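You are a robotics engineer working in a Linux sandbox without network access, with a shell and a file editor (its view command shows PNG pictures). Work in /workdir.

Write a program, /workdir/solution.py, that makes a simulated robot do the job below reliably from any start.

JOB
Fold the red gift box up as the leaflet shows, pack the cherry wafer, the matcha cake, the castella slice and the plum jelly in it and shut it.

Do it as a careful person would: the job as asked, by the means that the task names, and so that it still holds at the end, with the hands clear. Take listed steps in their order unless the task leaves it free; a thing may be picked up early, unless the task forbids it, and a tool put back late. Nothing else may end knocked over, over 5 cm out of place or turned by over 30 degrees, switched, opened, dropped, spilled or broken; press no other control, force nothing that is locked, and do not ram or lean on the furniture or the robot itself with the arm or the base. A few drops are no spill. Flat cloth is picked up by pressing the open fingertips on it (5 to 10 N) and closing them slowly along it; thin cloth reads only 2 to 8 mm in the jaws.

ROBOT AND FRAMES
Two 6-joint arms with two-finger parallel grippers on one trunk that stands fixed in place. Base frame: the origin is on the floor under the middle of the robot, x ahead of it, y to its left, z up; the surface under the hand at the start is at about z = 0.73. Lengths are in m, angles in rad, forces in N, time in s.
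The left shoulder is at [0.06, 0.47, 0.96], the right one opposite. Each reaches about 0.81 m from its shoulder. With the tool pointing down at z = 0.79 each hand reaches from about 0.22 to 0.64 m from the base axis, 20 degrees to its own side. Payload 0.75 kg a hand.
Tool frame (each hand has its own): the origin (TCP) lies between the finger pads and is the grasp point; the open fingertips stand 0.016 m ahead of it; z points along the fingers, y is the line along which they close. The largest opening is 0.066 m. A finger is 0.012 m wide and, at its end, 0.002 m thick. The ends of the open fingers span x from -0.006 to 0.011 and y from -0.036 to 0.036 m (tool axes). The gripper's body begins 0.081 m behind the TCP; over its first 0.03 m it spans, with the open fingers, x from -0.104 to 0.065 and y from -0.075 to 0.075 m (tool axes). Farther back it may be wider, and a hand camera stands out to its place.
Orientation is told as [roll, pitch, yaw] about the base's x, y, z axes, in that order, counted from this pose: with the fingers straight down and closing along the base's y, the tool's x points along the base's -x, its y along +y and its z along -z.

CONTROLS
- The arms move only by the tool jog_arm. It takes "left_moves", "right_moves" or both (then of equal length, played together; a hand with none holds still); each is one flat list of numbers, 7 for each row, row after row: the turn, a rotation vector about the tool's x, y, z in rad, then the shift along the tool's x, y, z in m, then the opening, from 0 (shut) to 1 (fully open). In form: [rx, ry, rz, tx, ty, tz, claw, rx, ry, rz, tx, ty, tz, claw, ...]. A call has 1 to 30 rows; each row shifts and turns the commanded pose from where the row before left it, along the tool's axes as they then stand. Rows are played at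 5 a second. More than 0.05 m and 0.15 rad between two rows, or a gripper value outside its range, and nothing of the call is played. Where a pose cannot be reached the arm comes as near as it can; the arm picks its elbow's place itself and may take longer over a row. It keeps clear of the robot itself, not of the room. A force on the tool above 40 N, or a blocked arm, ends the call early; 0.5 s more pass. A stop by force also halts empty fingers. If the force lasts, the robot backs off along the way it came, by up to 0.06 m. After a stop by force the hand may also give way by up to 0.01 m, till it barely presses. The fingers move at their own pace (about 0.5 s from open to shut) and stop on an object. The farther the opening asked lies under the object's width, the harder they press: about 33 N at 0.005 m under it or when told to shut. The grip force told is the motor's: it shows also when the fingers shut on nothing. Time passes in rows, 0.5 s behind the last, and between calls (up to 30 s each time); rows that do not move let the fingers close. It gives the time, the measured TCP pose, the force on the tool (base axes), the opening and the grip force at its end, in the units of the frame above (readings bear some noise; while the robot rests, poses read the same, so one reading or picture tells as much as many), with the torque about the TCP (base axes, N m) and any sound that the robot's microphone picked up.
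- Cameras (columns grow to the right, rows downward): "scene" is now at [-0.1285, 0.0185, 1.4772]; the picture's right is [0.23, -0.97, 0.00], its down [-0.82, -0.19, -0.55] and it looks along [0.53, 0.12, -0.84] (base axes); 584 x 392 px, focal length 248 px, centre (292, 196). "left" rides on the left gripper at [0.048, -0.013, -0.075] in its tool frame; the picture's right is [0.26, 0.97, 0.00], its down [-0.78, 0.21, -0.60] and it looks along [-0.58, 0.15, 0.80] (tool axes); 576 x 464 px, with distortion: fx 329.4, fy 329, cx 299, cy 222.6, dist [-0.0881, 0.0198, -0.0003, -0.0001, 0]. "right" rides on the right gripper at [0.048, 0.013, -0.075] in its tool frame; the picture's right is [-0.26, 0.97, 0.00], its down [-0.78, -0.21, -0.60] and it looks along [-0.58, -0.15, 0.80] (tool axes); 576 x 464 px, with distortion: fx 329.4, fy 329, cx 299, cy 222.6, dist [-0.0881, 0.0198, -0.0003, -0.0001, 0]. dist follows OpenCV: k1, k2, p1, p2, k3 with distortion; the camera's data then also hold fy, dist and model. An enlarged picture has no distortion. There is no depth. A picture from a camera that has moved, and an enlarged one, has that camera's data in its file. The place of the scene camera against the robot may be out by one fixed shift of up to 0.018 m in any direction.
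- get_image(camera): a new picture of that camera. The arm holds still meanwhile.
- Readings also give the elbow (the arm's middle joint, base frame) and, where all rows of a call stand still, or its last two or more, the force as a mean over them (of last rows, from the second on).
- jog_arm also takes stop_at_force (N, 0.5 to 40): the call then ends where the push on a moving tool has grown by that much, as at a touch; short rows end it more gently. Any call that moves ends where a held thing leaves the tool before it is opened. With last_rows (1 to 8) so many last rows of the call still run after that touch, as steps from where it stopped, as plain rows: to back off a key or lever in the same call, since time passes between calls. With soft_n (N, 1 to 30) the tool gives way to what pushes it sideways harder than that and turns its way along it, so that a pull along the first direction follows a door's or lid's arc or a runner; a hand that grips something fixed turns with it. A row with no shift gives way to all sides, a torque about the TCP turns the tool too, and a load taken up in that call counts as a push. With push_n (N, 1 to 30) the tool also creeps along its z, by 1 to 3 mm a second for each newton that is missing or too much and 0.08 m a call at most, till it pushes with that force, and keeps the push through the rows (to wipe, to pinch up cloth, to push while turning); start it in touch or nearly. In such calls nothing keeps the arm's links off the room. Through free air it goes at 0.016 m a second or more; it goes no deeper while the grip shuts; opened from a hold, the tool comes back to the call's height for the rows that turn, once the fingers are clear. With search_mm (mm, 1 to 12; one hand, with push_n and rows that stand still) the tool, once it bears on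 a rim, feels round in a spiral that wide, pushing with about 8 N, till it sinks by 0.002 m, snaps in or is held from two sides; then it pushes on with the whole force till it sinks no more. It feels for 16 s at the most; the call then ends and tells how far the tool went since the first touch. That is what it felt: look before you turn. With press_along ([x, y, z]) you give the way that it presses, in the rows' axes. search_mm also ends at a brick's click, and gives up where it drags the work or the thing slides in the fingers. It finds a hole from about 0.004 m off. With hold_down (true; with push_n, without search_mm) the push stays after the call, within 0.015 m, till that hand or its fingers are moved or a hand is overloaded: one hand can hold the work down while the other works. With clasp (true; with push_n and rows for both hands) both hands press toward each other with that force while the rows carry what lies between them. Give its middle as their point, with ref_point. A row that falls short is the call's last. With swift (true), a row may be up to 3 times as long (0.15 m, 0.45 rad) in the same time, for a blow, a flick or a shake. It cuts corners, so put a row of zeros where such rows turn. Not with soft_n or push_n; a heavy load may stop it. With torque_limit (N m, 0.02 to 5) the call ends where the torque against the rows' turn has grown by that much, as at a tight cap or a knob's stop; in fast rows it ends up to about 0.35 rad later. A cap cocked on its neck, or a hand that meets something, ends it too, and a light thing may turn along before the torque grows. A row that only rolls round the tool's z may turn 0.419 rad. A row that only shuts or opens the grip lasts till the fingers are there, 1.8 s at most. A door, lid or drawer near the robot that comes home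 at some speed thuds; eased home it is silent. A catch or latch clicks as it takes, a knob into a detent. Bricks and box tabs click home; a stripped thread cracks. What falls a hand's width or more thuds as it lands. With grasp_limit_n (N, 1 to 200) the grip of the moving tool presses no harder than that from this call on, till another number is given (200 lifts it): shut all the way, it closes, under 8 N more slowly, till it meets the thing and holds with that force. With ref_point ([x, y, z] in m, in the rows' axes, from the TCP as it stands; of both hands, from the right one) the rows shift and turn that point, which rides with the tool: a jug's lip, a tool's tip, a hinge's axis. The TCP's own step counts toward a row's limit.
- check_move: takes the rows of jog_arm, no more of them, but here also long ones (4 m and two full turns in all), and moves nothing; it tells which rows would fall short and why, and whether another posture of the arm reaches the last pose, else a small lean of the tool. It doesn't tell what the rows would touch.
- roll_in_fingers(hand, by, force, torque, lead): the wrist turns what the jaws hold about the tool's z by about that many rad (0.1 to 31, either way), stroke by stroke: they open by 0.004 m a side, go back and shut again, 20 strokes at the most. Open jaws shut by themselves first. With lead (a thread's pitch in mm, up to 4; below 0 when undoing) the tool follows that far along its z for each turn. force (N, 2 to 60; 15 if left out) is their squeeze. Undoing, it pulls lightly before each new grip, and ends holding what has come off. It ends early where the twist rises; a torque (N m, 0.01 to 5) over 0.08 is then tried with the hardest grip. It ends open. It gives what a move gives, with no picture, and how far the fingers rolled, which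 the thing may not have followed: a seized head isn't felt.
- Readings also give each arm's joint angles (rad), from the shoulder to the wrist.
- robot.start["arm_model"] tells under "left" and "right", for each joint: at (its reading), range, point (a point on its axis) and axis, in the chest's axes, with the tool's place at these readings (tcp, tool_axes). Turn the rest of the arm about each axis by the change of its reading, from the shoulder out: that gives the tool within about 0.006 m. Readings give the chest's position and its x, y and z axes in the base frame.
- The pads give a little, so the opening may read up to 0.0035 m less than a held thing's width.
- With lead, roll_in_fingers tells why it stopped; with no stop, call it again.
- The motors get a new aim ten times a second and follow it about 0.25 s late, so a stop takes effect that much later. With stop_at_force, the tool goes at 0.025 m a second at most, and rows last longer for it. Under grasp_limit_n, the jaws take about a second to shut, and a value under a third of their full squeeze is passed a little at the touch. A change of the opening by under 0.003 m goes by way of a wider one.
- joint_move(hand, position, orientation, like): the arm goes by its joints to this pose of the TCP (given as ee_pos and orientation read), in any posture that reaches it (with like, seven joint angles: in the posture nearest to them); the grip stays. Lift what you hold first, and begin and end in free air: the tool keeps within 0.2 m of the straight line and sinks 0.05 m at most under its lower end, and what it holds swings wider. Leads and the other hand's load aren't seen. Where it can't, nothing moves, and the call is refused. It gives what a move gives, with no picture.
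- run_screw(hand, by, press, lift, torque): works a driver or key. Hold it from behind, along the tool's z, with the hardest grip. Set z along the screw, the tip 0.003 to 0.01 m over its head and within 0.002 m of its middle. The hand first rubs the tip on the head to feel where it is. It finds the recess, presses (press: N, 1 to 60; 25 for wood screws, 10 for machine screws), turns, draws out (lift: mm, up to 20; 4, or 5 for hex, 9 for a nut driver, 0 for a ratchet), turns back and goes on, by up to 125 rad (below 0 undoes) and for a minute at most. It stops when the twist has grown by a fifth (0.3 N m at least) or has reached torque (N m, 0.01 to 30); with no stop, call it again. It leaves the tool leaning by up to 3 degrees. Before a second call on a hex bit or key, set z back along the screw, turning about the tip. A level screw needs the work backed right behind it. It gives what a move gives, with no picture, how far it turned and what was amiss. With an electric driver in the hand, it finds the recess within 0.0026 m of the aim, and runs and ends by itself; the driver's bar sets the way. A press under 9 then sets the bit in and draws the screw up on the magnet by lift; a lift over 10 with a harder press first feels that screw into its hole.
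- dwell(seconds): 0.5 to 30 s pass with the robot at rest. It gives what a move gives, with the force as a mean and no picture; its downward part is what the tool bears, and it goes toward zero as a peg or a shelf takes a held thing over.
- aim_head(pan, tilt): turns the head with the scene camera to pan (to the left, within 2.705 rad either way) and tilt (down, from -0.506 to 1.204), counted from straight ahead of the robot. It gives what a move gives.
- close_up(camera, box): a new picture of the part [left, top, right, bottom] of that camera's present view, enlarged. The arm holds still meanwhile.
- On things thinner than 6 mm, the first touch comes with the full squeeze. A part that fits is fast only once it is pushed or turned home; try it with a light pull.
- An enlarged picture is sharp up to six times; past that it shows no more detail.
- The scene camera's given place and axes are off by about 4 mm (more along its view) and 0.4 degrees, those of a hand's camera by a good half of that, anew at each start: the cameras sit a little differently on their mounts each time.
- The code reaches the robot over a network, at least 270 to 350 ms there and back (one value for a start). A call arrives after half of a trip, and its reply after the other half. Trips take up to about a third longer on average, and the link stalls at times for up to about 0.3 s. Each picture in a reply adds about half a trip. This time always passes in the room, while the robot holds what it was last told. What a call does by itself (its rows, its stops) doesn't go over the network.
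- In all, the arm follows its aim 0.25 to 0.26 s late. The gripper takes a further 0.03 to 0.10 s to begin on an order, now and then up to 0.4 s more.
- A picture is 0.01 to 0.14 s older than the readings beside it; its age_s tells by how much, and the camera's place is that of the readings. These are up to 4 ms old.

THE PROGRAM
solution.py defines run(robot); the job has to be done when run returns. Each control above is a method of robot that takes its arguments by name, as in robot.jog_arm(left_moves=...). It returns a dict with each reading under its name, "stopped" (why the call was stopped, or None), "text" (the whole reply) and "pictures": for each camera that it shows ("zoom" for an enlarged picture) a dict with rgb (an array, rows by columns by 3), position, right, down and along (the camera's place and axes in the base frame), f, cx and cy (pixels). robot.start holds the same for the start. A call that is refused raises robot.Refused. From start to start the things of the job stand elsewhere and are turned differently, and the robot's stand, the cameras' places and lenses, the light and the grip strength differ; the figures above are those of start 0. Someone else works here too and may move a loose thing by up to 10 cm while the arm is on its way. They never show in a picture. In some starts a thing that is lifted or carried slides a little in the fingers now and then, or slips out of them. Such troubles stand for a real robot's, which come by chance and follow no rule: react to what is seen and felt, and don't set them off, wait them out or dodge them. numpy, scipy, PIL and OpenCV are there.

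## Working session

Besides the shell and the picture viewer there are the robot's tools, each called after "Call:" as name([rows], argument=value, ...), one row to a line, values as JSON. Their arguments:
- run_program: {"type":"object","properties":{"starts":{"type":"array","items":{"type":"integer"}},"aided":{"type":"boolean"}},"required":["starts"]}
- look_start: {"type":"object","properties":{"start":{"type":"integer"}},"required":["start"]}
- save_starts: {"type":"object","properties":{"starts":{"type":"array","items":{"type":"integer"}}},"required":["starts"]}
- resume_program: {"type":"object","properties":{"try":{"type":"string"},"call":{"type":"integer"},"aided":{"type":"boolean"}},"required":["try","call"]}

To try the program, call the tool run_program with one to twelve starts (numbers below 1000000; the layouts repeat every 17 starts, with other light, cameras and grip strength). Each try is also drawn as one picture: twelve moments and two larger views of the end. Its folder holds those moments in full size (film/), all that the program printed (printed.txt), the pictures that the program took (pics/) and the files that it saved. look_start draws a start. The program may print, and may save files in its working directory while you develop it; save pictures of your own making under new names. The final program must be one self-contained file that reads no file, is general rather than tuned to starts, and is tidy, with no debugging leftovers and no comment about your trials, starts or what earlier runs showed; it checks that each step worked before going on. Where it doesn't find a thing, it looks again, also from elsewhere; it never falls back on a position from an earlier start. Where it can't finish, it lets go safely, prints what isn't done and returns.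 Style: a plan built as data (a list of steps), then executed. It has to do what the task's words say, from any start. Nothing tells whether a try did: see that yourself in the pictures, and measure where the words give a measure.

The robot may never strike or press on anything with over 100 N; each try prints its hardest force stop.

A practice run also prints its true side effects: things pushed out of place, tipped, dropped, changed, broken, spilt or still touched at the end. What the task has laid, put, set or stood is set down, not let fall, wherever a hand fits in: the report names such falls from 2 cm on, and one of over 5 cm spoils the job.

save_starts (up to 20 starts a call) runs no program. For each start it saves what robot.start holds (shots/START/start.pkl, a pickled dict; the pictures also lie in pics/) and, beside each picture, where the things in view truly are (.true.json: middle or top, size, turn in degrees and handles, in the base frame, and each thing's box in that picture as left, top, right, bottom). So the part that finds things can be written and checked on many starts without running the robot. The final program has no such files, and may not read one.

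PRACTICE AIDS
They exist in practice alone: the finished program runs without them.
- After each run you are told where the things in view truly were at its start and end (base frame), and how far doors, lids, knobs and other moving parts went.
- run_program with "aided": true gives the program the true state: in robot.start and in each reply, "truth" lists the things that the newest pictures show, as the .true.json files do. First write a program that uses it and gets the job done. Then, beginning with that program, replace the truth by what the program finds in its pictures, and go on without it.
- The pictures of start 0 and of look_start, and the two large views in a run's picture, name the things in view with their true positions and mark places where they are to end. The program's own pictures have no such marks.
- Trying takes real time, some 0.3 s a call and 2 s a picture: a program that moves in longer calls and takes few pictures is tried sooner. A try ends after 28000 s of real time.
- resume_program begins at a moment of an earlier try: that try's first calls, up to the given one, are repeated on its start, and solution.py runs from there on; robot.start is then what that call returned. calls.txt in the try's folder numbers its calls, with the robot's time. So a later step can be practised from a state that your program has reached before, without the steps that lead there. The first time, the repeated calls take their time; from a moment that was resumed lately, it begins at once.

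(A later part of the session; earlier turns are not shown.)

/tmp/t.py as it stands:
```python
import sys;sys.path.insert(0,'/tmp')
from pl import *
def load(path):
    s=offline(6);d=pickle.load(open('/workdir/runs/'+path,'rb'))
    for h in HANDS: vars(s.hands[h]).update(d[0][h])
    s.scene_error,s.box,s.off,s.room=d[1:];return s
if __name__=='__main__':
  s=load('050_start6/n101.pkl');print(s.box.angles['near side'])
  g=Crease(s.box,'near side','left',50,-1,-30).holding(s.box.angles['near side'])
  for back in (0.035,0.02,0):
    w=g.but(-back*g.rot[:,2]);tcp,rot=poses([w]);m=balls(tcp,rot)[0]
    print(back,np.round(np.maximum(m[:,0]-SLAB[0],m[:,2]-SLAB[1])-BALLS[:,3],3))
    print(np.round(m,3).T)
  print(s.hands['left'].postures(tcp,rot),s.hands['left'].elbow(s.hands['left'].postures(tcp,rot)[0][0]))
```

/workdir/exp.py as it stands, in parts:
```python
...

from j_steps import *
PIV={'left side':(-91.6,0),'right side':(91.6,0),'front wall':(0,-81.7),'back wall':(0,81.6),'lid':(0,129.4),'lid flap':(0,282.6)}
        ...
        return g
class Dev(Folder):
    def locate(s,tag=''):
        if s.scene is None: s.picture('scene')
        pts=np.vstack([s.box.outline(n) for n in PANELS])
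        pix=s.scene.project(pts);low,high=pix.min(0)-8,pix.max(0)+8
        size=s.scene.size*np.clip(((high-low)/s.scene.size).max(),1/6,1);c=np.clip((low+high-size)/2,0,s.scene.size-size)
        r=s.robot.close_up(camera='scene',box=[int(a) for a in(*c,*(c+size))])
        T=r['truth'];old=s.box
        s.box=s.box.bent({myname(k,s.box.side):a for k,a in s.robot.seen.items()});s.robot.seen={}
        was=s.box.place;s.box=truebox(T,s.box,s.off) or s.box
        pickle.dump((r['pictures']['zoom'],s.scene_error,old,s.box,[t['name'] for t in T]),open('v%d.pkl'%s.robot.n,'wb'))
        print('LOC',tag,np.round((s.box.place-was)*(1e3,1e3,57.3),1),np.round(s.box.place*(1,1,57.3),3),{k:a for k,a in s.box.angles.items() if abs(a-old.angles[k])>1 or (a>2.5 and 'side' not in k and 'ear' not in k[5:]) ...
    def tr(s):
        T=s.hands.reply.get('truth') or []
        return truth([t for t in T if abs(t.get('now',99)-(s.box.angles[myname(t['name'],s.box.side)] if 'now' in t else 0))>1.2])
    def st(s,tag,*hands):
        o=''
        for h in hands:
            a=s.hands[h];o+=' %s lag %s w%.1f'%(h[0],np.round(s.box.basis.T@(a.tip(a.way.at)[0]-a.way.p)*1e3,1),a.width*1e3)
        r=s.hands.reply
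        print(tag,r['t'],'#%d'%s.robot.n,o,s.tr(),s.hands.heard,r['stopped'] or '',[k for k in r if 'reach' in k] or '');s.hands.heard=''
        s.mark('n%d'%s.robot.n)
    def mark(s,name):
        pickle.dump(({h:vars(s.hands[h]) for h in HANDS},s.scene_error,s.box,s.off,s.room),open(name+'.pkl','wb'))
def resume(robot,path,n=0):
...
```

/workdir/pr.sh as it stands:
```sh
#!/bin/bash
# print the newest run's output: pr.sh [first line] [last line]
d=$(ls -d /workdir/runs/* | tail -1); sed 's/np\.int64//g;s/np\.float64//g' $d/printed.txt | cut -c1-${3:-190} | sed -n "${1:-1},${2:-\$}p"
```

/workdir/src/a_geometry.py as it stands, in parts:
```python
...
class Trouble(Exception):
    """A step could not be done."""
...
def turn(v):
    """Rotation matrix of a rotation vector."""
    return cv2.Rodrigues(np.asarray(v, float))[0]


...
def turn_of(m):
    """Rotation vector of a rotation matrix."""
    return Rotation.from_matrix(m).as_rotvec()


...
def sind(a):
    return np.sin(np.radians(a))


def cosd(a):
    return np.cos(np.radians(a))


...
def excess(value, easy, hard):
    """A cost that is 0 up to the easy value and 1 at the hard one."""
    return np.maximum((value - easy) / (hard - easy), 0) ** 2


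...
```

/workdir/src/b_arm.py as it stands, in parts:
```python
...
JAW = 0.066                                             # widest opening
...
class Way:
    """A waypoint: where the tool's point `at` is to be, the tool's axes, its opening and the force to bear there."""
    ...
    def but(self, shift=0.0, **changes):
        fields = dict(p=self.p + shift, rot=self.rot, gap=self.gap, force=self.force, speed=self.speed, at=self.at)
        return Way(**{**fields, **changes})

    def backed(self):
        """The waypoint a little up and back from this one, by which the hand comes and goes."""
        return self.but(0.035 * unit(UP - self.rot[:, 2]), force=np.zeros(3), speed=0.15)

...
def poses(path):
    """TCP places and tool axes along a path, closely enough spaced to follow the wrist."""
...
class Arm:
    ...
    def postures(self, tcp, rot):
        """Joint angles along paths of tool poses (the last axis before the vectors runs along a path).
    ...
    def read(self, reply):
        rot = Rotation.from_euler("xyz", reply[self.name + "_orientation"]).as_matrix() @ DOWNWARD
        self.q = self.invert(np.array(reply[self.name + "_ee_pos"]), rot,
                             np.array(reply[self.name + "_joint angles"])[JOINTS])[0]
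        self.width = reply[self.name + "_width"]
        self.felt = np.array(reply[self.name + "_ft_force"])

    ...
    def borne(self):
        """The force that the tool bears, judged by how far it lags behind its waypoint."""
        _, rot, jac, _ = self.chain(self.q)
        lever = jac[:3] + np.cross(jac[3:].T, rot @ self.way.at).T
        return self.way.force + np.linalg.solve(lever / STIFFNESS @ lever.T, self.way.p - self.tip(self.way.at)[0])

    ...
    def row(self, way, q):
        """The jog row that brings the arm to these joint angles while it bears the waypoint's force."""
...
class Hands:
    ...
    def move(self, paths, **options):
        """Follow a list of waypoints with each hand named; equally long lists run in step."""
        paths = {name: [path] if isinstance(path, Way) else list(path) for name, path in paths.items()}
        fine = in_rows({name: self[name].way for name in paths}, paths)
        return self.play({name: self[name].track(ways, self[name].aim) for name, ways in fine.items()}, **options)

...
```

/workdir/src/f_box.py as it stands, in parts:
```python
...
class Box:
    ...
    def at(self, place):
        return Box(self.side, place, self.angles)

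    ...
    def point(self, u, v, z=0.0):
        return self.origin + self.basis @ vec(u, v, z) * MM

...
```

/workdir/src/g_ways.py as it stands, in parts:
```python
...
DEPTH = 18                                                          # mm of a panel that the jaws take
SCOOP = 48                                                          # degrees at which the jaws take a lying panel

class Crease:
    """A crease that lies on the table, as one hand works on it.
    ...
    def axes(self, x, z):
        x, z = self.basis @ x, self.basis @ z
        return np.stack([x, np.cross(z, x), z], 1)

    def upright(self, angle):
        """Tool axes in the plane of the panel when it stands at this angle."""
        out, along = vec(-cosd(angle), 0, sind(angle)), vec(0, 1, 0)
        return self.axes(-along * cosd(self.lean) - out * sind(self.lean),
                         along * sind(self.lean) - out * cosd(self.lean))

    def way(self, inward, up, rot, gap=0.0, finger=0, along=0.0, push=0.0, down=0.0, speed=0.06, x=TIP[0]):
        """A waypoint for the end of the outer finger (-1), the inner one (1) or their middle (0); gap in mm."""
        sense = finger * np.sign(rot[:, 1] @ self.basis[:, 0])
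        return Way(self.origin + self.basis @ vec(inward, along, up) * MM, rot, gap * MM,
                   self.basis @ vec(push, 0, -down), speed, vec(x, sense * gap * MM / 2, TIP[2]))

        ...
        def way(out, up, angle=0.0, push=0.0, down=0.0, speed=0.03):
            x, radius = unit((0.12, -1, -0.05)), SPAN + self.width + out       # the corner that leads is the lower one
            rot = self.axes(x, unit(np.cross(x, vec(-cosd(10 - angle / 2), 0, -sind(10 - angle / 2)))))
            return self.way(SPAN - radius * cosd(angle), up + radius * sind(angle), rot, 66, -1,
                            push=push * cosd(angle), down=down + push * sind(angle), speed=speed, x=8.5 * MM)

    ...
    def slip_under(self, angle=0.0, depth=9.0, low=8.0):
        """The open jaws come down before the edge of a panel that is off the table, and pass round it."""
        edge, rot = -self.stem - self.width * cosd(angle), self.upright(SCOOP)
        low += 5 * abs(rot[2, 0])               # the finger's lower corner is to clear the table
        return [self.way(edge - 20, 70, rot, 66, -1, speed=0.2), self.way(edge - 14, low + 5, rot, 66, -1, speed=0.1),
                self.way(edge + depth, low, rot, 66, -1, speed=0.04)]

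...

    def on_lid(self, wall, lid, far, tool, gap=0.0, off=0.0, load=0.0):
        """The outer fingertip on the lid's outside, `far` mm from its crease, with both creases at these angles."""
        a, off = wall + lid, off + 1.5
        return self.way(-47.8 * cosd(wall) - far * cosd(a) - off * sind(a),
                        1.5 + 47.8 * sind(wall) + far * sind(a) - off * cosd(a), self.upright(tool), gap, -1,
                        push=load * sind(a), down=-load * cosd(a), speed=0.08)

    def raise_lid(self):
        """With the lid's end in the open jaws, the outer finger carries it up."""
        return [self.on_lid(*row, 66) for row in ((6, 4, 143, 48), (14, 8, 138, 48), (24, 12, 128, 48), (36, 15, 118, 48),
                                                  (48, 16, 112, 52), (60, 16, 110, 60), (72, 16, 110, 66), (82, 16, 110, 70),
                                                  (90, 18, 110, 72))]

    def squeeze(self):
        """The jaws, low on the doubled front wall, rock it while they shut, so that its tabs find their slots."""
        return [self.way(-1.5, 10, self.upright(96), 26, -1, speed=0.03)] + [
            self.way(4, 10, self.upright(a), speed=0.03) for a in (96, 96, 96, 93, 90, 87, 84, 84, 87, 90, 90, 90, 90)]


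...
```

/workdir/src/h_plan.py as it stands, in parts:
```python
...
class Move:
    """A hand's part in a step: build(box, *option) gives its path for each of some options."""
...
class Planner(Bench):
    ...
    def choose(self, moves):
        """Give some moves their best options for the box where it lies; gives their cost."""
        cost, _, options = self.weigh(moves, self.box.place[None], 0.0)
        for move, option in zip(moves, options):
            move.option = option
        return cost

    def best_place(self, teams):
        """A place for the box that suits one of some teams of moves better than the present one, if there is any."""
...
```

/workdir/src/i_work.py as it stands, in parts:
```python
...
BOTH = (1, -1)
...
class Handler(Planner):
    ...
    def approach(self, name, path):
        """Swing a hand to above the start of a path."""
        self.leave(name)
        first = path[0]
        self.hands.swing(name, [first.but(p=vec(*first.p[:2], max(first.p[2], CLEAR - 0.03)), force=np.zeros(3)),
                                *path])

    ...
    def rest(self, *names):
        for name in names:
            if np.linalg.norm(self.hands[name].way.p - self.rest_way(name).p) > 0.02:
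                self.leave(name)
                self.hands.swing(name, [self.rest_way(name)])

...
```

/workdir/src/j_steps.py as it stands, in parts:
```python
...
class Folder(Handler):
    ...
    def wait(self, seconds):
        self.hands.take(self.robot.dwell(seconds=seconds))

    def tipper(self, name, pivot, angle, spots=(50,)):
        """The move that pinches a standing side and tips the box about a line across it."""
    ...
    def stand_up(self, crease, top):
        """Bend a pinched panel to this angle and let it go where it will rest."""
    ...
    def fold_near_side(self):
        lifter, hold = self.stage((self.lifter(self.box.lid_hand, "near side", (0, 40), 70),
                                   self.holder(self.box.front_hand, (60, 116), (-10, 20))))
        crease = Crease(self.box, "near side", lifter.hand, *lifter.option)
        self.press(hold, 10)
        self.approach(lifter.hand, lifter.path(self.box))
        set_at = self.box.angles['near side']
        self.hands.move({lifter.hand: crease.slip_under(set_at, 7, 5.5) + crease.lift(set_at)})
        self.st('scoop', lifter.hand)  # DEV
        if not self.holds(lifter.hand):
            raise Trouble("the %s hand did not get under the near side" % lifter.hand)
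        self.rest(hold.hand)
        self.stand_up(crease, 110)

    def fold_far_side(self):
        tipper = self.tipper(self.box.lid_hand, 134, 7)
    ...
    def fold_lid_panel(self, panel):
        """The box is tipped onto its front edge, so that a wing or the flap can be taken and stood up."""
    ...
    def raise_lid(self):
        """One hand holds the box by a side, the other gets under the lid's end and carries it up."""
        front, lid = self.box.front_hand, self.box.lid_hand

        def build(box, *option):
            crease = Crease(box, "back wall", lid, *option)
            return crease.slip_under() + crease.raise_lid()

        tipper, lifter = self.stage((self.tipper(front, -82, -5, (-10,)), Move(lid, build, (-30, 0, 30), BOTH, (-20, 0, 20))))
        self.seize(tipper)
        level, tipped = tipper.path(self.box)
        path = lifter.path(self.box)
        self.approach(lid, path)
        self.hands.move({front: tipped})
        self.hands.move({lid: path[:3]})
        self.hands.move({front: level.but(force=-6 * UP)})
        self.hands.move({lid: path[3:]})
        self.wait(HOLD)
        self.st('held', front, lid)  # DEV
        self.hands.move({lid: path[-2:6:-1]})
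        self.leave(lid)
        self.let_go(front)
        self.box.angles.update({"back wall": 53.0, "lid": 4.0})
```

```bash
cd /workdir; cat > src/k_pack.py <<'E'
from j_steps import *  # DEV
# ----------------------------------------------------------------- packing

GRIP = 12                   # N with which a sweet is held
PAD = 6 * MM                # the fingers end this high over the foot of a sweet that they hold
CARRY = 0.065               # height of a carried sweet's foot over the table


def sweet_way(foot, yaw, lean, gap):
    """The jaws across the width of a sweet that stands at this point."""
    across = vec(np.cos(yaw), np.sin(yaw), 0)
    along = np.cross(UP, across)
    rot = axes(along * sind(lean) - UP * cosd(lean), across)
    return Way(foot + PAD * UP + 6 * MM * sind(lean) * along, rot, gap)


class Packer(Folder):
    """The steps that put the sweets into the box."""

    def slot(self, box, name):
        """Where a sweet is to stand in the box, and its turn there."""
        _, length, _, hand, u = SWEETS[name]
        v = 64 - length / 2 if hand == box.lid_hand else length / 2 - 59
        return box.point(u, v, 3), box.side * box.place[2]

    def carriage(self, name, foot, yaw):
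        """The hand and the path that take a sweet from where it stands to its place in the box."""
        width, length = SWEETS[name][:2]
        goal, turned = self.slot(self.box, name)
        quarter = 90 if width == length else 180
        choices = []
        for hand, take, put, lean in product(HANDS, range(0, 360, quarter), (0, 180), (0, -20, 20)):
            pick, place = (sweet_way(p, a + np.radians(b), lean, JAW) for p, a, b in ((foot, yaw, take), (goal, turned, put)))
            path = [way.but(up * UP) for way, up in ((pick, CARRY), (pick, 0), (pick, TABLE + CARRY - foot[2]),
                                                     (place, CARRY - CARD), (place, 0))]
            spin = np.linalg.norm(turn_of(pick.rot @ place.rot.T))
            cost = self.hands[hand].postures(*poses(path))[1].min() + abs(lean) / 60 + excess(spin, 0.5, 3.0)
            choices.append((cost, hand, path))
        print('  carriage', [round(c[0], 1) for c in sorted(choices, key=lambda c: c[0])[:4]])  # DEV
        return min(choices, key=lambda choice: choice[0])[1:]

    def pack(self, name):
        width = SWEETS[name][0] * MM
        hand, (over, pick, lifted, above, place) = self.carriage(name, *self.find_sweet(name))
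        self.approach(hand, [over, pick, lifted, above, place])
        arm = self.hands[hand]
        self.hands.move({hand: [over, pick.but(0.015 * UP), pick.but(2 * MM * UP, speed=0.04)]})
        self.hands.move({hand: [arm.way.but(gap=0.0)] * 3}, grasp_limit_n=GRIP)
        self.st('grip', hand)  # DEV
        self.hands.move({hand: [way.but(gap=0.0) for way in (lifted.but(speed=0.08), above)]}, carrying=True)
        self.st('above', hand)  # DEV
        self.hands.move({hand: [place.but(0.015 * UP, gap=0.0, speed=0.1), place.but(gap=0.0, speed=0.03)]}, carrying=True)
        self.st('down', hand)  # DEV
        free = place.but(gap=width + 0.01)
        self.hands.move({hand: [free] * 4 + [free.but(0.08 * UP, speed=0.1)]}, grasp_limit_n=200)
        self.rest(hand)
E
python3 - <<'E'
p='src/g_ways.py';s=open(p).read()
s=s.replace('''    def squeeze(self):''','''    def shut_lid(self, wall, lid):
        """The upper finger pushes the lid over; in the end the lower one backs the back wall."""
        rows = ((wall, lid, 66, 25, 30), (wall, lid, 66, 25, 0), (wall / 2 + 45, lid / 2 + 6, 63, 25, 0),
                (90, max(lid, 14), 60, 28, 0), (90, max(lid, 30), 58, 36, 0), (90, max(lid, 45), 56, 44, 0))
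        return [self.on_lid(*row[:4], FORK, row[4], 0.0 if row[4] else 1.5, 1) for row in rows] + [self.astride(60)]

    def astride(self, lid, load=1.5):
        """One fingertip on the lid and one behind the back wall."""
        behind = np.array([-2.0, 40.0])
        along, out = vec(-cosd(90 + lid), sind(90 + lid)), vec(-sind(90 + lid), -cosd(90 + lid))
        start = vec(0, 49.3) + 1.5 * out - behind
        far = -start @ along + np.sqrt(FORK ** 2 - (start @ out) ** 2)
        return self.on_lid(90, lid, far, np.degrees(np.arctan2(*(start + far * along))), FORK, 0, load, 1)

    def on_flap(self, lid, flap, off=0.0, load=0.0):
        """Shut jaws, coming from the front, on the outside of the flap."""
        a, b = 90 + lid, 90 + lid + flap
        off += 1.5
        return self.way(-153.2 * cosd(a) - 24 * cosd(b) - off * sind(b), 49.3 + 153.2 * sind(a) + 24 * sind(b) - off * cosd(b),
                        self.upright(142), push=load * sind(b), down=-load * cosd(b), speed=0.04)

    def squeeze(self):''')
s=s.replace("def on_lid(self, wall, lid, far, tool, gap=0.0, off=0.0, load=0.0):","def on_lid(self, wall, lid, far, tool, gap=0.0, off=0.0, load=0.0, finger=-1):")
s=s.replace("self.upright(tool), gap, -1,\n                        push=load * sind(a), down=-load * cosd(a), speed=0.08)","self.upright(tool), gap, finger,\n                        push=load * sind(a), down=-load * cosd(a), speed=0.08)")
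s=s.replace("SCOOP = 48  ","FORK = 62                                                           # mm between the fingers astride the lid's crease\nSCOOP = 48  ")
open(p,'w').write(s)
p='src/c_vision.py';s=open(p).read()
s+='''

# -------------------------------------------------------------- the sweets

# Each sweet: its width and length (mm), its hue, the hand on whose side of the box it goes, and its u there.
SWEETS = {
    "cherry wafer": (52, 52, 330, "left", -35),
    "matcha cake": (40, 60, 95, "right", -35),
    "castella slice": (38, 62, 48, "left", 36),
    "plum jelly": (46, 46, 270, "right", 36),
}
'''
open(p,'w').write(s)
p='exp.py';s=open(p).read()
s=s.replace("from j_steps import *","from k_pack import *").replace("class Dev(Folder):","""class Dev(Packer):
    def find_sweet(s,name):
        for cam in HANDS:
            for t in s.robot.get_image(camera=cam)['truth']:
                if t['name']==name:
                    c=vec(*s.off[3:5],0);p=turn(UP*s.off[2])@(vec(*t['centre'][:2],t['foot_top_z'][0])-c)+c+vec(*s.off[:2],0)
                    return p,np.radians(t['yaw'])+s.off[2]
        for t in s.robot.get_image(camera='scene')['truth']:
                if t['name']==name:
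                    c=vec(*s.off[3:5],0);p=turn(UP*s.off[2])@(vec(*t['centre'][:2],t['foot_top_z'][0])-c)+c+vec(*s.off[:2],0)
                    return p,np.radians(t['yaw'])+s.off[2]
        raise Trouble('no '+name)""")
open(p,'w').write(s)
p='src/j_steps.py';s=open(p).read()
s=s.replace("self.stand_up(crease, 110)\n\n    def crease_lid_panel","self.stand_up(crease, 95 if panel == 'flap' else 110)\n\n    def crease_lid_panel")
s=s.replace("self.tipper(front, -82, -5, (-10,))","self.tipper(front, -82, -5, (-30,))")
open(p,'w').write(s)
E
grep -n "LOC\|==" runs/062_start6/printed.txt | cut -c1-100
cat > solution.py <<'E'
import sys;sys.path.insert(0,'/workdir')
from exp import *
def run(robot):
    s=resume(robot,'062',378);H=s.hands;F,L='right','left';robot=s.robot
    s.locate()
    s.fold_lid_panel('flap');s.rest(F,L);s.locate();s.st('==')
    for n in SWEETS:
        s.pack(n);s.st('==')
    s.locate()
    s.raise_lid();s.rest(F,L);s.locate();s.st('==')
E
python3 - <<'E'
import sys;sys.path.insert(0,'/tmp')
from t import *
s=load('062_start6/n378.pkl');F,L='right','left'
c=Crease(s.box,'back wall',L,0,1,0)
f=lambda p:np.round(c.basis.T@(p-c.origin)*1e3,1)
for w in c.shut_lid(52,4)+[c.astride(a) for a in (70,80,90)]:
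    print(f(w.p),f(w.p+w.rot@(w.at*(1,-1,1)-w.at)),np.round(c.basis.T@w.rot[:,2],2))
c=Crease(s.box,'back wall',F,0,1,0)
for a in ((60,55),(65,107),(80,107)): w=c.on_flap(*a);print(f(w.p),np.round(c.basis.T@w.rot[:,2],2),np.round(w.force,1))
for n,p,y in (('cherry wafer',(.376,.439),-66),('matcha cake',(.369,-.412),13),('castella slice',(.469,.476),-71),('plum jelly',(.341,-.316),22)):
    print(s.carriage(n,vec(*p,.734),np.radians(y))[0])
E
```

```text
5:LOC  [ 6.2  1.6 -0.1] [  0.39    0.04  -18.532] {'front wall': 89.5, 'wall top': 81.7, 'inner wall
6:== 819.5 #300  box [0.385, 0.04, 0.731] -19 tilt 0   
9:LOC  [-0.4  3.1  0.3] [  0.36   -0.077 -24.726] {'front wall': 89.5, 'wall top': 81.7, 'inner wall
19:LOC  [ 0.5  2.6 -0.8] [  0.36   -0.074 -25.498] {'front wall': 89.5, 'wall top': 81.7, 'inner wal
20:== 902.0 #330  box [0.355, -0.075, 0.731] -26 tilt 0   
23:LOC  [ 0.4  0.5 -0.7] [ 0.34 -0.04  4.29] {'front wall': 89.5, 'wall top': 81.7, 'inner wall': 97
28:LOC  [ 4.8 -5.6  0.6] [ 0.345 -0.045  4.876] {'front wall': 89.5, 'wall top': 81.7, 'inner wall':
29:== 977.0 #355  box [0.34, -0.045, 0.732] 5 tilt 0   
39:LOC  [-1.3 -1.3  0.7] [ 0.344 -0.046  5.526] {'front wall': 89.5, 'wall top': 81.8, 'inner wall':
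40:== 1038.1 #378  box [0.339, -0.047, 0.731] 5 tilt 0   
45:LOC  [-0.6  3.6  0.4] [ 0.343 -0.043  5.898] {'front wall': 89.5, 'wall top': 81.8, 'inner wall':
46:== 1083.0 #395  box [0.338, -0.043, 0.731] 6 tilt 0   
56:LOC  [ 1.1  0.5 -0.2] [ 0.344 -0.042  5.662] {'front wall': 89.5, 'wall top': 81.8, 'inner wall':
57:== 1139.0 #418  box [0.339, -0.043, 0.732] 5 tilt 0   
[-92.5   0.   76.3] [-118.7    0.    20.1] [ 0.91  0.   -0.42]
[-67.6  -0.   93. ] [-93.8  -0.   36.9] [ 0.91  0.   -0.42]
[-29.1   0.  108.3] [-55.3   0.   52.1] [ 0.91  0.   -0.42]
[ 13.1   0.  107.9] [-16.   -0.   53.1] [ 0.88  0.   -0.47]
[ 27.7  -0.  100.3] [-8.7 -0.  50.1] [ 0.81  0.   -0.59]
[38.5  0.  90. ] [-4.5  0.  45.4] [ 0.72  0.   -0.69]
[46.9  0.  78.1] [-2. -0. 40.] [ 0.61  0.   -0.79]
[52.3 -0.  69.9] [-2. -0. 40.] [ 0.48  0.   -0.88]
[56.4  0.  60.8] [-2. -0. 40.] [ 0.34 -0.   -0.94]
[59.1 -0.  50.8] [-2. -0. 40.] [ 0.17 -0.   -0.98]
[155.1  -0.  117.1] [-0.79 -0.   -0.62] [0. 0. 0.]
[143.7   0.   90.5] [-0.79 -0.   -0.62] [0. 0. 0.]
[149.4  -0.   51.9] [-0.79 -0.   -0.62] [0. 0. 0.]
  carriage [np.float64(0.1), np.float64(0.2), np.float64(0.3), np.float64(0.4)]
left
  carriage [np.float64(0.1), np.float64(0.1), np.float64(0.3), np.float64(0.3)]
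right
  carriage [np.float64(0.4), np.float64(0.9), np.float64(1.4), np.float64(1.6)]
left
  carriage [np.float64(0.0), np.float64(0.0), np.float64(0.1), np.float64(0.3)]
right
```

```bash
cd /workdir; sed -i 's/- 24 \* cosd(b)/- 21 * cosd(b)/; s/+ 24 \* sind(b)/+ 21 * sind(b)/' src/g_ways.py
```

```text
(no output)
```

Call:
resume_program(try="062_start6", call=378, aided=true)

```text
start 6: the program ran to its end; ended at 1240 s after 70 calls; force stops 0; side effects: none; picture: runs/067_start6/film.png
truly, at the start (base frame, m): red gift box middle [0.454, -0.016, 0.731], turned 5.0 degrees; cherry wafer middle [0.376, 0.439, 0.743], turned -66.0 degrees; red gift box inside top [0.454, -0.014, 0.733], turned 5.0 degrees; matcha cake middle [0.369, -0.412, 0.743], turned 13.0 degrees; castella slice middle [0.469, 0.476, 0.743], turned -71.0 degrees; plum jelly middle [0.341, -0.316, 0.743], turned 22.0 degrees; red gift box left front ear middle [0.349, -0.134, 0.731], turned to -0.0 degrees (shut 90.0, open 0.0); red gift box left side middle [0.339, -0.027, 0.731], turned to 0.0 degrees (shut 90.0, open 0.0); red gift box left lid wing middle [0.329, 0.183, 0.731], turned to 0.0 degrees (shut 90.0, open 0.0); red gift box front wall middle [0.464, -0.121, 0.731], turned to -0.0 degrees (shut 90.0, open 0.0); red gift box lid middle [0.434, 0.19, 0.731], turned to 0.0 degrees (shut 90.0, open 0.0); red gift box wall top middle [0.466, -0.148, 0.731], turned to -0.0 degrees (shut 90.0, open 0.0); red gift box inner wall middle [0.469, -0.175, 0.731], turned to 0.0 degrees (shut 90.0, open 0.0); red gift box lid flap middle [0.425, 0.285, 0.731], turned to 0.0 degrees (shut 90.0, open 0.0); red gift box left back ear middle [0.329, 0.078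, 0.731], turned to 0.0 degrees (shut 90.0, open 0.0); red gift box back wall middle [0.444, 0.09, 0.731], turned to -0.0 degrees (shut 90.0, open 0.0)
truly, at the end (base frame, m): red gift box middle [0.336, -0.052, 0.731], turned 5.0 degrees; cherry wafer middle [0.293, -0.017, 0.742], turned -84.0 degrees; red gift box inside top [0.336, -0.05, 0.733], turned 5.0 degrees; matcha cake middle [0.301, -0.085, 0.742], turned 5.0 degrees; castella slice middle [0.369, -0.019, 0.742], turned 5.0 degrees; plum jelly middle [0.376, -0.086, 0.742], turned 5.0 degrees; brown sweets tray middle [0.355, -0.364, 0.737], turned 17.0 degrees; black sweets tray middle [0.423, 0.458, 0.737], turned -69.0 degrees; red gift box lid flap middle [0.308, 0.244, 0.745], turned to 42.1 degrees (shut 90.0, open 0.0); red gift box wall top middle [0.344, -0.13, 0.78], turned to 81.8 degrees (shut 90.0, open 0.0); red gift box right lid wing middle [0.4, 0.165, 0.75], turned to 98.6 degrees (shut 90.0, open 0.0); red gift box left lid wing middle [0.233, 0.149, 0.75], turned to 100.1 degrees (shut 90.0, open 0.0); red gift box lid middle [0.317, 0.154, 0.732], turned to -0.6 degrees (shut 90.0, open 0.0); red gift box front wall middle [0.344, -0.133, 0.756], turned to 89.5 degrees (shut 90.0, open 0.0); red gift box inner wall middle [0.343, -0.126, 0.757], turned to 97.3 degrees (shut 90.0, open 0.0); red gift box left side middle [0.245, -0.06, 0.756], turned to 88.8 degrees (shut 90.0, open 0.0)
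truly, parts that move: red gift box left front ear turns from 90 (shut) to 0 (open) degrees: -0 at the start, -0 to -0 on the way, -0 at the end; red gift box left side turns from 90 (shut) to 0 (open) degrees: 0 at the start, 0 to 90.1 on the way, 88.8 at the end; red gift box left lid wing turns from 90 (shut) to 0 (open) degrees: 0 at the start, 0 to 167.1 on the way, 100.1 at the end; red gift box front wall turns from 90 (shut) to 0 (open) degrees: -0 at the start, -0 to 89.5 on the way, 89.5 at the end; red gift box lid turns from 90 (shut) to 0 (open) degrees: 0 at the start, -3.4 to 2.9 on the way, -0.6 at the end; red gift box wall top turns from 90 (shut) to 0 (open) degrees: -0 at the start, -0 to 81.8 on the way, 81.8 at the end; red gift box inner wall turns from 90 (shut) to 0 (open) degrees: 0 at the start, 0 to 97.3 on the way, 97.3 at the end; red gift box lid flap turns from 90 (shut) to 0 (open) degrees: 0 at the start, 0 to 93.5 on the way, 42.1 at the end
.336, -0.045, 0.732] 5 tilt 0; lid flap 46   
free 1084.8 #395  l lag [-2.3  0.6 -2.5] w34.9 box [0.337, -0.045, 0.732] 5 tilt 0; lid flap 53.3   
LOC  [-1.5  2.3 -0.1] [ 0.343 -0.045  5.35 ] {'front wall': 89.5, 'wall top': 81.8, 'inner wall': 97.3, 'flap': 53.3, 'near wing': 100.2, 'far wing': 98.7}
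== 1088.6 #397  box [0.337, -0.045, 0.732] 5 tilt 0   
  carriage [np.float64(0.1), np.float64(0.2), np.float64(0.3), np.float64(0.3)]
grip 1098.2 #401  l lag [-0.7  3.1 -2.4] w51.4 box [0.337, -0.045, 0.732] 5 tilt 0   
above 1103.2 #402  l lag [-5.2  3.3 -2. ] w51.4 box [0.337, -0.045, 0.732] 5 tilt 0   
down 1105.2 #403  l lag [-3.6  0.2  3.3] w51.8 box [0.338, -0.047, 0.731] 5 tilt 0   
== 1114.8 #406  box [0.336, -0.048, 0.731] 5 tilt 0   
  carriage [np.float64(0.0), np.float64(0.0), np.float64(0.3), np.float64(0.3)]
grip 1125.2 #410  r lag [-2.3  1.3 -1.6] w39.1 box [0.336, -0.048, 0.731] 5 tilt 0   
above 1129.3 #411  r lag [-4.5  1.3 -2.4] w39.1 box [0.336, -0.048, 0.731] 5 tilt 0   
down 1131.3 #412  r lag [-5.7 -0.  -0.1] w39.1 box [0.336, -0.048, 0.731] 5 tilt 0   
== 1141.5 #415  box [0.336, -0.048, 0.731] 5 tilt 0   
  carriage [np.float64(0.4), np.float64(0.9), np.float64(1.4), np.float64(1.4)]
grip 1150.2 #419  l lag [ 1.8  1.9 -3. ] w37.2 box [0.336, -0.048, 0.731] 5 tilt 0   
above 1155.3 #420  l lag [-4.2  1.1 -4.5] w37.2 box [0.336, -0.048, 0.731] 5 tilt 0   
down 1157.4 #421  l lag [-2.2 -3.1  0.9] w37.2 box [0.336, -0.048, 0.731] 5 tilt 0   
== 1168.8 #424  box [0.336, -0.048, 0.731] 5 tilt 0   
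  carriage [np.float64(0.0), np.float64(0.0), np.float64(0.1), np.float64(0.3)]
grip 1179.9 #428  r lag [-2.5  1.8 -2.5] w45.5 box [0.336, -0.048, 0.731] 5 tilt 0   
above 1183.4 #429  r lag [-0.5  1.2 -3.5] w45.5 box [0.336, -0.048, 0.731] 5 tilt 0   
down 1185.6 #430  r lag [-2.1 -0.8 -0.8] w45.5 box [0.336, -0.048, 0.731] 5 tilt 0   
== 1195.4 #433  box [0.336, -0.048, 0.731] 5 tilt 0   
LOC  [-1.5 -2.6  0.1] [ 0.341 -0.047  5.443] {'front wall': 89.5, 'wall top': 81.8, 'inner wall': 97.3, 'flap': 53.2, 'near wing': 100.2, 'far wing': 98.7}
  staged 0.0 [('far side', -30, -1, -30), (30, 1, 0)]
held 1224.7 #442  r lag [ 0.  -2.5 -0.7] w1.9 l lag [-1.2  0.1 -2.5] w65.1 box [0.336, -0.052, 0.731] 5 tilt 0   
LOC  [ 0.3 -4.2  0.1] [ 0.342 -0.051  5.526] {'front wall': 89.5, 'wall top': 81.8, 'inner wall': 97.3, 'back wall': 0.4, 'lid': -0.6, 'flap': 42.1, 'near wing': 100.1, 'far wing': 98.6}
== 1239.1 #448  box [0.336, -0.052, 0.731] 5 tilt 0
```

```bash
cd /workdir; ./pr.sh 1 16 150
```

```text
LOC  [ 0.3 -0.6 -0.1] [ 0.344 -0.047  5.458] {'front wall': 89.5, 'wall top': 81.7, 'inner wall': 97.3, 'near wing': 100.2, 'far wing': 98.7}
  staged 0.2 [('far side', 0, -1, -15), (20, 1, 0)]
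tipped 1054.6 #384  r lag [-0.9  0.9 -0.9] w1.6 box [0.339, -0.05, 0.737] 5 tilt 4; back wall -1.6   
scoop 1061.5 #387  l lag [-2.1  0.1 -1.8] w1.9 box [0.336, -0.045, 0.732] 5 tilt 0; lid flap 46   
free 1084.8 #395  l lag [-2.3  0.6 -2.5] w34.9 box [0.337, -0.045, 0.732] 5 tilt 0; lid flap 53.3   
LOC  [-1.5  2.3 -0.1] [ 0.343 -0.045  5.35 ] {'front wall': 89.5, 'wall top': 81.8, 'inner wall': 97.3, 'flap': 53.3, 'near wing': 100.2, 'far wing': 
== 1088.6 #397  box [0.337, -0.045, 0.732] 5 tilt 0   
  carriage [(0.1), (0.2), (0.3), (0.3)]
grip 1098.2 #401  l lag [-0.7  3.1 -2.4] w51.4 box [0.337, -0.045, 0.732] 5 tilt 0   
above 1103.2 #402  l lag [-5.2  3.3 -2. ] w51.4 box [0.337, -0.045, 0.732] 5 tilt 0   
down 1105.2 #403  l lag [-3.6  0.2  3.3] w51.8 box [0.338, -0.047, 0.731] 5 tilt 0   
== 1114.8 #406  box [0.336, -0.048, 0.731] 5 tilt 0   
  carriage [(0.0), (0.0), (0.3), (0.3)]
grip 1125.2 #410  r lag [-2.3  1.3 -1.6] w39.1 box [0.336, -0.048, 0.731] 5 tilt 0   
above 1129.3 #411  r lag [-4.5  1.3 -2.4] w39.1 box [0.336, -0.048, 0.731] 5 tilt 0   
down 1131.3 #412  r lag [-5.7 -0.  -0.1] w39.1 box [0.336, -0.048, 0.731] 5 tilt 0   
```

```bash
cd /workdir; python3 - <<'E'
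p='src/g_ways.py';s=open(p).read()
s=s.replace('''        """With the lid's end in the open jaws, the outer finger carries it up."""
        return [self.on_lid''','''        """The open jaws pass round the flap and the lid's end, and the outer finger carries the lid up."""
        _, before, under = self.slip_under()
        return [before.but(self.basis @ vec(-55, 0, 55) * MM), before, under] + [self.on_lid''')
open(p,'w').write(s)
p='src/j_steps.py';s=open(p).read()
s=s.replace('''            crease = Crease(box, "back wall", lid, *option)
            return crease.slip_under() + crease.raise_lid()
''','''            return Crease(box, "back wall", lid, *option).raise_lid()
''')
s+='''
    def shut_lid(self):
        """One hand pushes the lid over; the other first backs the box, then folds the flap in."""
        front, lid, angles = self.box.front_hand, self.box.lid_hand, self.box.angles

        def pushing(box, *option):
            crease = Crease(box, "back wall", lid, 0, *option)
            return crease.shut_lid(angles["back wall"], angles["lid"]) + [crease.astride(a) for a in (70, 80, 90)]

        def tucking(box, *option):
            crease, flap = Crease(box, "back wall", front, 0, *option), angles["flap"]
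            return [crease.way(168, 24, crease.upright(135)), crease.on_flap(60, flap, 25), crease.on_flap(60, flap)] + [
                crease.on_flap(*row, 0, load) for *row, load in ((62, flap / 2 + 45, 1.5), (64, 95, 3), (66, 107, 4),
                                                                (72, 107, 4), (78, 107, 4))]

        push, tuck = self.stage((Move(lid, pushing, BOTH, (-20, 0, 20)), Move(front, tucking, BOTH, (-20, 0, 20))))
        crease, path, (stop, *folds) = Crease(self.box, "back wall", lid, 0, *push.option), push.path(self.box), tuck.path(self.box)
        self.approach(front, [stop.backed(), stop, *folds])
        self.hands.move({front: [stop.backed(), stop]})
        self.approach(lid, path)
        for w in path[:-3]:  # DEV
            self.hands.move({lid: w})  # DEV
            self.st('push', lid)  # DEV
        out = stop.but(crease.basis @ vec(40, 0, 30) * MM)
        self.hands.move({front: [out, out.but(0.08 * UP), *folds[:2]]})
        self.st('flap', lid, front)  # DEV
        for a, w in zip((62, 64, 66, 72, 78), folds[2:]):
            self.hands.move({lid: crease.astride(a), front: w})
            self.st('tuck', lid, front)  # DEV
        self.hands.move({front: w.but(crease.basis @ vec(25, 0, 12) * MM, force=np.zeros(3))})
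        self.st('off', lid, front)  # DEV
        for a, f in ((84, 4), (90, 6), (90, 10)):
            self.hands.move({lid: crease.astride(a, f)})
            self.st('down', lid)  # DEV
        self.wait(3)
        self.rest(front)
        self.hands.move({lid: crease.astride(90, 0).but(0.02 * UP, speed=0.02)})
        self.st('up', lid)  # DEV
'''
open(p,'w').write(s)
E
cat > solution.py <<'E'
import sys;sys.path.insert(0,'/workdir')
from exp import *
def run(robot):
    s=resume(robot,'067',433);H=s.hands;F,L='right','left';robot=s.robot
    s.locate()
    s.raise_lid();s.rest(F,L);s.locate();s.st('==')
    s.shut_lid();s.rest(F,L);s.locate();s.st('==')
    s.wait(20);s.st('late')
E
python3 - <<'E'
import sys;sys.path.insert(0,'/tmp')
from t import *
s=load('067_start6/n433.pkl');s.box.angles.update({'back wall':50,'lid':4})
class Stop(Exception): pass
def stage(*teams):
    t=time.time();p=s.best_place(teams)
    if p is not None: s.box=s.box.at(p)
    team=min(teams,key=s.choose);print('     ',round(s.choose(team),1),[s.choose([m]) for m in team],[m.option for m in team],round(time.time()-t,1));raise Stop
s.stage=stage
for f in (s.raise_lid,s.shut_lid):
    try: f()
    except Stop: pass
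E
```

```text
      0.0 [np.float64(0.0), np.float64(0.016884627535166192)] [('far side', -30, -1, -30), (30, 1, 0)] 2.8
      0.1 [np.float64(0.051758671328045264), np.float64(0.018233967609261294)] [(1, -20), (1, 0)] 0.3
```

Call:
resume_program(try="067_start6", call=433, aided=true)

```text
start 6: the program ran to its end; ended at 1319 s after 44 calls; force stops 0; side effects: none; picture: runs/068_start6/film.png
truly, at the start (base frame, m): red gift box middle [0.454, -0.016, 0.731], turned 5.0 degrees; cherry wafer middle [0.376, 0.439, 0.743], turned -66.0 degrees; red gift box inside top [0.454, -0.014, 0.733], turned 5.0 degrees; matcha cake middle [0.369, -0.412, 0.743], turned 13.0 degrees; castella slice middle [0.469, 0.476, 0.743], turned -71.0 degrees; plum jelly middle [0.341, -0.316, 0.743], turned 22.0 degrees; red gift box left front ear middle [0.349, -0.134, 0.731], turned to -0.0 degrees (shut 90.0, open 0.0); red gift box left side middle [0.339, -0.027, 0.731], turned to 0.0 degrees (shut 90.0, open 0.0); red gift box left lid wing middle [0.329, 0.183, 0.731], turned to 0.0 degrees (shut 90.0, open 0.0); red gift box front wall middle [0.464, -0.121, 0.731], turned to -0.0 degrees (shut 90.0, open 0.0); red gift box lid middle [0.434, 0.19, 0.731], turned to 0.0 degrees (shut 90.0, open 0.0); red gift box wall top middle [0.466, -0.148, 0.731], turned to -0.0 degrees (shut 90.0, open 0.0); red gift box inner wall middle [0.469, -0.175, 0.731], turned to 0.0 degrees (shut 90.0, open 0.0); red gift box lid flap middle [0.425, 0.285, 0.731], turned to 0.0 degrees (shut 90.0, open 0.0); red gift box left back ear middle [0.329, 0.078, 0.731], turned to 0.0 degrees (shut 90.0, open 0.0); red gift box back wall middle [0.444, 0.09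, 0.731], turned to -0.0 degrees (shut 90.0, open 0.0)
truly, at the end (base frame, m): red gift box middle [0.339, -0.051, 0.731], turned 5.0 degrees; cherry wafer middle [0.296, -0.018, 0.742], turned -85.0 degrees; red gift box inside top [0.339, -0.049, 0.733], turned 5.0 degrees; matcha cake middle [0.306, -0.086, 0.742], turned 6.0 degrees; castella slice middle [0.373, -0.018, 0.742], turned 6.0 degrees; plum jelly middle [0.381, -0.085, 0.742], turned 6.0 degrees; brown sweets tray middle [0.355, -0.364, 0.737], turned 17.0 degrees; black sweets tray middle [0.423, 0.458, 0.737], turned -69.0 degrees; red gift box wall top middle [0.346, -0.129, 0.78], turned to 82.0 degrees (shut 90.0, open 0.0); red gift box front wall middle [0.346, -0.132, 0.756], turned to 89.5 degrees (shut 90.0, open 0.0); red gift box inner wall middle [0.346, -0.125, 0.757], turned to 97.0 degrees (shut 90.0, open 0.0); red gift box lid middle [0.33, 0.041, 0.843], turned to 53.0 degrees (shut 90.0, open 0.0); red gift box lid flap middle [0.333, 0.01, 0.932], turned to 25.7 degrees (shut 90.0, open 0.0); red gift box left side middle [0.247, -0.06, 0.756], turned to 89.1 degrees (shut 90.0, open 0.0); red gift box right lid wing middle [0.416, 0.031, 0.842], turned to 98.4 degrees (shut 90.0, open 0.0); red gift box left lid wing middle [0.248, 0.015, 0.842], turned to 99.7 degrees (shut 90.0, open 0.0)
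truly, parts that move: red gift box left front ear turns from 90 (shut) to 0 (open) degrees: -0 at the start, -0 to -0 on the way, -0 at the end; red gift box left side turns from 90 (shut) to 0 (open) degrees: 0 at the start, 0 to 89.7 on the way, 89.1 at the end; red gift box left lid wing turns from 90 (shut) to 0 (open) degrees: 0 at the start, 0 to 100.2 on the way, 99.7 at the end; red gift box front wall turns from 90 (shut) to 0 (open) degrees: -0 at the start, -0 to 89.5 on the way, 89.5 at the end; red gift box lid turns from 90 (shut) to 0 (open) degrees: 0 at the start, -0.6 to 87.7 on the way, 53 at the end; red gift box wall top turns from 90 (shut) to 0 (open) degrees: -0 at the start, -0 to 82 on the way, 82 at the end; red gift box inner wall turns from 90 (shut) to 0 (open) degrees: 0 at the start, 0 to 97.3 on the way, 97 at the end; red gift box lid flap turns from 90 (shut) to 0 (open) degrees: 0 at the start, 0 to 93.5 on the way, 25.7 at the end
 Rback ear 89.3; Lback ear 89.2   
push 1261.8 #458  l lag [-0.7 -0.7 -1.2] w62.3 box [0.334, -0.051, 0.731] 6 tilt 0; back wall 86.7; lid 53.7; Rback ear 89.4; Lback ear 89.3   
push 1263.1 #459  l lag [-1.   0.3 -0.6] w62.4 box [0.334, -0.051, 0.731] 6 tilt 0; back wall 90.4; lid 62.5; Rback ear 89.8; Lback ear 89.8   
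flap 1268.4 #460  l lag [-1.1  0.1 -1.5] w62.3 r lag [-2.5  0.8 -1.5] w0.0 box [0.334, -0.051, 0.731] 6 tilt 0; back wall 90.5; lid 63.1; Rback ear 90; Lback ear 90   
tuck 1269.7 #461  l lag [-0.9  1.  -3.9] w62.3 r lag [-2.1  1.4 -2.6] w0.0 box [0.334, -0.051, 0.731] 6 tilt 0; back wall 89.5; lid 68.7; Rback ear 89.6; Lback ear 89.5   
tuck 1270.9 #462  l lag [-0.1  2.7 -5.9] w62.4 r lag [-3.4  3.9 -2.2] w0.0 box [0.334, -0.05, 0.731] 6 tilt 0; back wall 85.7; lid 77.5; Rback ear 89.4; Lback ear 89.2   
tuck 1272.1 #463  l lag [ 2.   4.8 -6.2] w62.4 r lag [-2.2  1.8 -1.3] w0.0 box [0.335, -0.047, 0.731] 5 tilt 0; back wall 86; lid 79.5; Rback ear 89.4; Lback ear 89.2   
tuck 1273.3 #464  l lag [ 3.5  3.5 -5.3] w62.2 r lag [-7.1 10.1  1.9] w0.0 box [0.337, -0.046, 0.731] 5 tilt 0; back wall 90.5; lid 79.8; Rback ear 90; Lback ear 90   
tuck 1274.8 #465  l lag [ 3.4  3.4 -4.3] w61.6 r lag [-7.7 13.1  3.9] w0.0 box [0.337, -0.046, 0.731] 5 tilt 0; lid flap 46.6; back wall 90.5; lid 84.7; Rback ear 90; Lback ear 90   
off 1276.5 #466  l lag [ 3.5  2.9 -4.5] w61.9 r lag [-1.1  0.3 -0.9] w0.0 box [0.337, -0.047, 0.731] 5 tilt 0; lid flap 45.2; back wall 90.5; lid 84.9; Rback ear 90; Lback ear 90   
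down 1277.5 #467  l lag [4.2 2.8 0. ] w61.9 box [0.338, -0.048, 0.731] 5 tilt 0; lid flap 35.4; back wall 90.6; lid 86; Rback ear 90.1; Lback ear 90.1   
down 1278.6 #468  l lag [5.3 2.1 5.1] w61.7 box [0.339, -0.05, 0.731] 5 tilt 0; lid flap 27.3; back wall 90.6; lid 86.6; Rback ear 90.1; Lback ear 90.1   
down 1279.9 #469  l lag [5.4 2.3 4.4] w61.8 box [0.339, -0.05, 0.731] 5 tilt 0; lid flap 17.1; back wall 90.5; lid 87.4; Rback ear 90.1; Lback ear 90.1   
up 1292.0 #473  l lag [ 1.2 -0.7 -0.3] w62.0 box [0.339, -0.051, 0.731] 5 tilt 0; lid 76.9; back wall 88; Rback ear 89.5; Lback ear 89.4; lid flap 25.5   
LOC  [ 2.1 23.4  4.2] [ 0.341 -0.026 10.516] {'front wall': 89.5, 'wall top': 82.0, 'inner wall': 97.0, 'back wall': 82.3, 'lid': 53.0, 'flap': 25.7, 'near back ear': 89.0, 'near wing': 99.7, 'far back ear': 89.2, 'far wing': 98.4}
== 1297.4 #476  box [0.339, -0.051, 0.731] 5 tilt 0   
late 1318.7 #477  box [0.339, -0.051, 0.731] 5 tilt 0
```

```bash
cd /workdir; ./pr.sh 1 16 190
```

```text
LOC  [-4.3 -1.1 -0.2] [ 0.338 -0.046  5.123] {'front wall': 89.5, 'wall top': 81.8, 'inner wall': 97.3, 'flap': 53.2, 'near wing': 100.2, 'far wing': 98.7}
  staged 0.0 [('far side', -30, -1, -30), (30, 1, 0)]
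held 1227.5 #443  r lag [ 0.6 -3.4 -0.5] w1.6 l lag [ 1.1  2.2 -3.1] w65.2 box [0.334, -0.053, 0.731] 6 tilt 0; lid 59.1; Rback ear 88; back wall 56.6   
LOC  [ 0.8 -3.3  1.2] [ 0.339 -0.049  6.311] {'front wall': 89.5, 'wall top': 81.8, 'inner wall': 97.2, 'back wall': 31.4, 'lid': 29.3, 'flap': 52.7, 'near back ear': 86.1, 'near wing': 100.
== 1241.8 #449  box [0.334, -0.053, 0.731] 6 tilt 0   
  staged 0.2 [(1, -20), (1, 0)]
push 1254.9 #453  l lag [-0.   0.4 -1.8] w62.2 box [0.334, -0.051, 0.731] 6 tilt 0; back wall 24.7   
push 1256.2 #454  l lag [ 0.4 -3.7 -0.6] w61.8 box [0.334, -0.051, 0.731] 6 tilt 0; lid 32.4   
push 1257.6 #455  l lag [-0.2 -1.9 -0.3] w62.0 box [0.334, -0.051, 0.732] 6 tilt 0; lid 41.8; back wall 49.3   
push 1259.3 #456  l lag [1.4 0.2 3.6] w61.3 box [0.334, -0.051, 0.731] 6 tilt 0; lid 34.7; back wall 90.5; Rback ear 90.4; Lback ear 90.3   
push 1260.6 #457  l lag [-0.1 -1.7 -2. ] w62.0 box [0.334, -0.052, 0.731] 6 tilt 0; lid 42; back wall 85.2; Rback ear 89.3; Lback ear 89.2   
push 1261.8 #458  l lag [-0.7 -0.7 -1.2] w62.3 box [0.334, -0.051, 0.731] 6 tilt 0; back wall 86.7; lid 53.7; Rback ear 89.4; Lback ear 89.3   
push 1263.1 #459  l lag [-1.   0.3 -0.6] w62.4 box [0.334, -0.051, 0.731] 6 tilt 0; back wall 90.4; lid 62.5; Rback ear 89.8; Lback ear 89.8   
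flap 1268.4 #460  l lag [-1.1  0.1 -1.5] w62.3 r lag [-2.5  0.8 -1.5] w0.0 box [0.334, -0.051, 0.731] 6 tilt 0; back wall 90.5; lid 63.1; Rback ear 90; Lback ear 90   
tuck 1269.7 #461  l lag [-0.9  1.  -3.9] w62.3 r lag [-2.1  1.4 -2.6] w0.0 box [0.334, -0.051, 0.731] 6 tilt 0; back wall 89.5; lid 68.7; Rback ear 89.6; Lback ear 89.5   
tuck 1270.9 #462  l lag [-0.1  2.7 -5.9] w62.4 r lag [-3.4  3.9 -2.2] w0.0 box [0.334, -0.05, 0.731] 6 tilt 0; back wall 85.7; lid 77.5; Rback ear 89.4; Lback ear 89.2   
```

```bash
cd /workdir; sed -i 's/- 21 \* cosd(b)/- 27 * cosd(b)/; s/+ 21 \* sind(b)/+ 27 * sind(b)/; s/        off += 1.5$/        off += 3.0/' src/g_ways.py
cat > solution.py <<'E'
import sys;sys.path.insert(0,'/workdir')
from exp import *
def run(robot):
    s=resume(robot,'068',459);H=s.hands;F,L='right','left';robot=s.robot
    c=Crease(s.box,'back wall',L,0,1,-20);f=Crease(s.box,'back wall',F,0,1,0)
    out=H[F].way.but(c.basis@vec(40,0,30)*MM)
    def st(t):
        T={t['name'][13:]:t.get('now') for t in H.reply['truth']}
        s.st(t);print('      ',np.round(c.basis.T@(H[F].tip()[0]-c.origin)*1e3,1),np.round(c.basis.T@H[F].borne(),1),T.get('lid flap'))
    H.move({F:[out,out.but(0.1*UP),f.on_flap(50,53,12).but(speed=0.15),f.on_flap(56,53),f.on_flap(62,53)]});st('arc')
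    H.move({F:f.on_flap(68,53,0,0.5)});st('arc')
    for a,b,l in ((68,65,1.5),(68,78,2.5),(68,92,3),(68,107,3.5),(74,107,3.5),(80,107,3.5)):
        w=f.on_flap(a,b,0,l);H.move({F:w,L:c.astride(a-4)});st('tuck')
    H.move({L:c.astride(80,3)});st('L')
    H.move({F:w.but(c.basis@vec(25,0,12)*MM,force=np.zeros(3))});st('off')
    for a,l in ((85,4),(90,6),(90,10)):
        H.move({L:c.astride(a,l)});s.st('down',L)
    s.wait(3);s.rest(F)
    H.move({L:c.astride(90,0).but(0.02*UP,speed=0.02)});s.st('up',L)
    s.rest(F,L);s.locate();s.st('==')
    s.wait(20);s.st('late')
E
```

```text
(no output)
```

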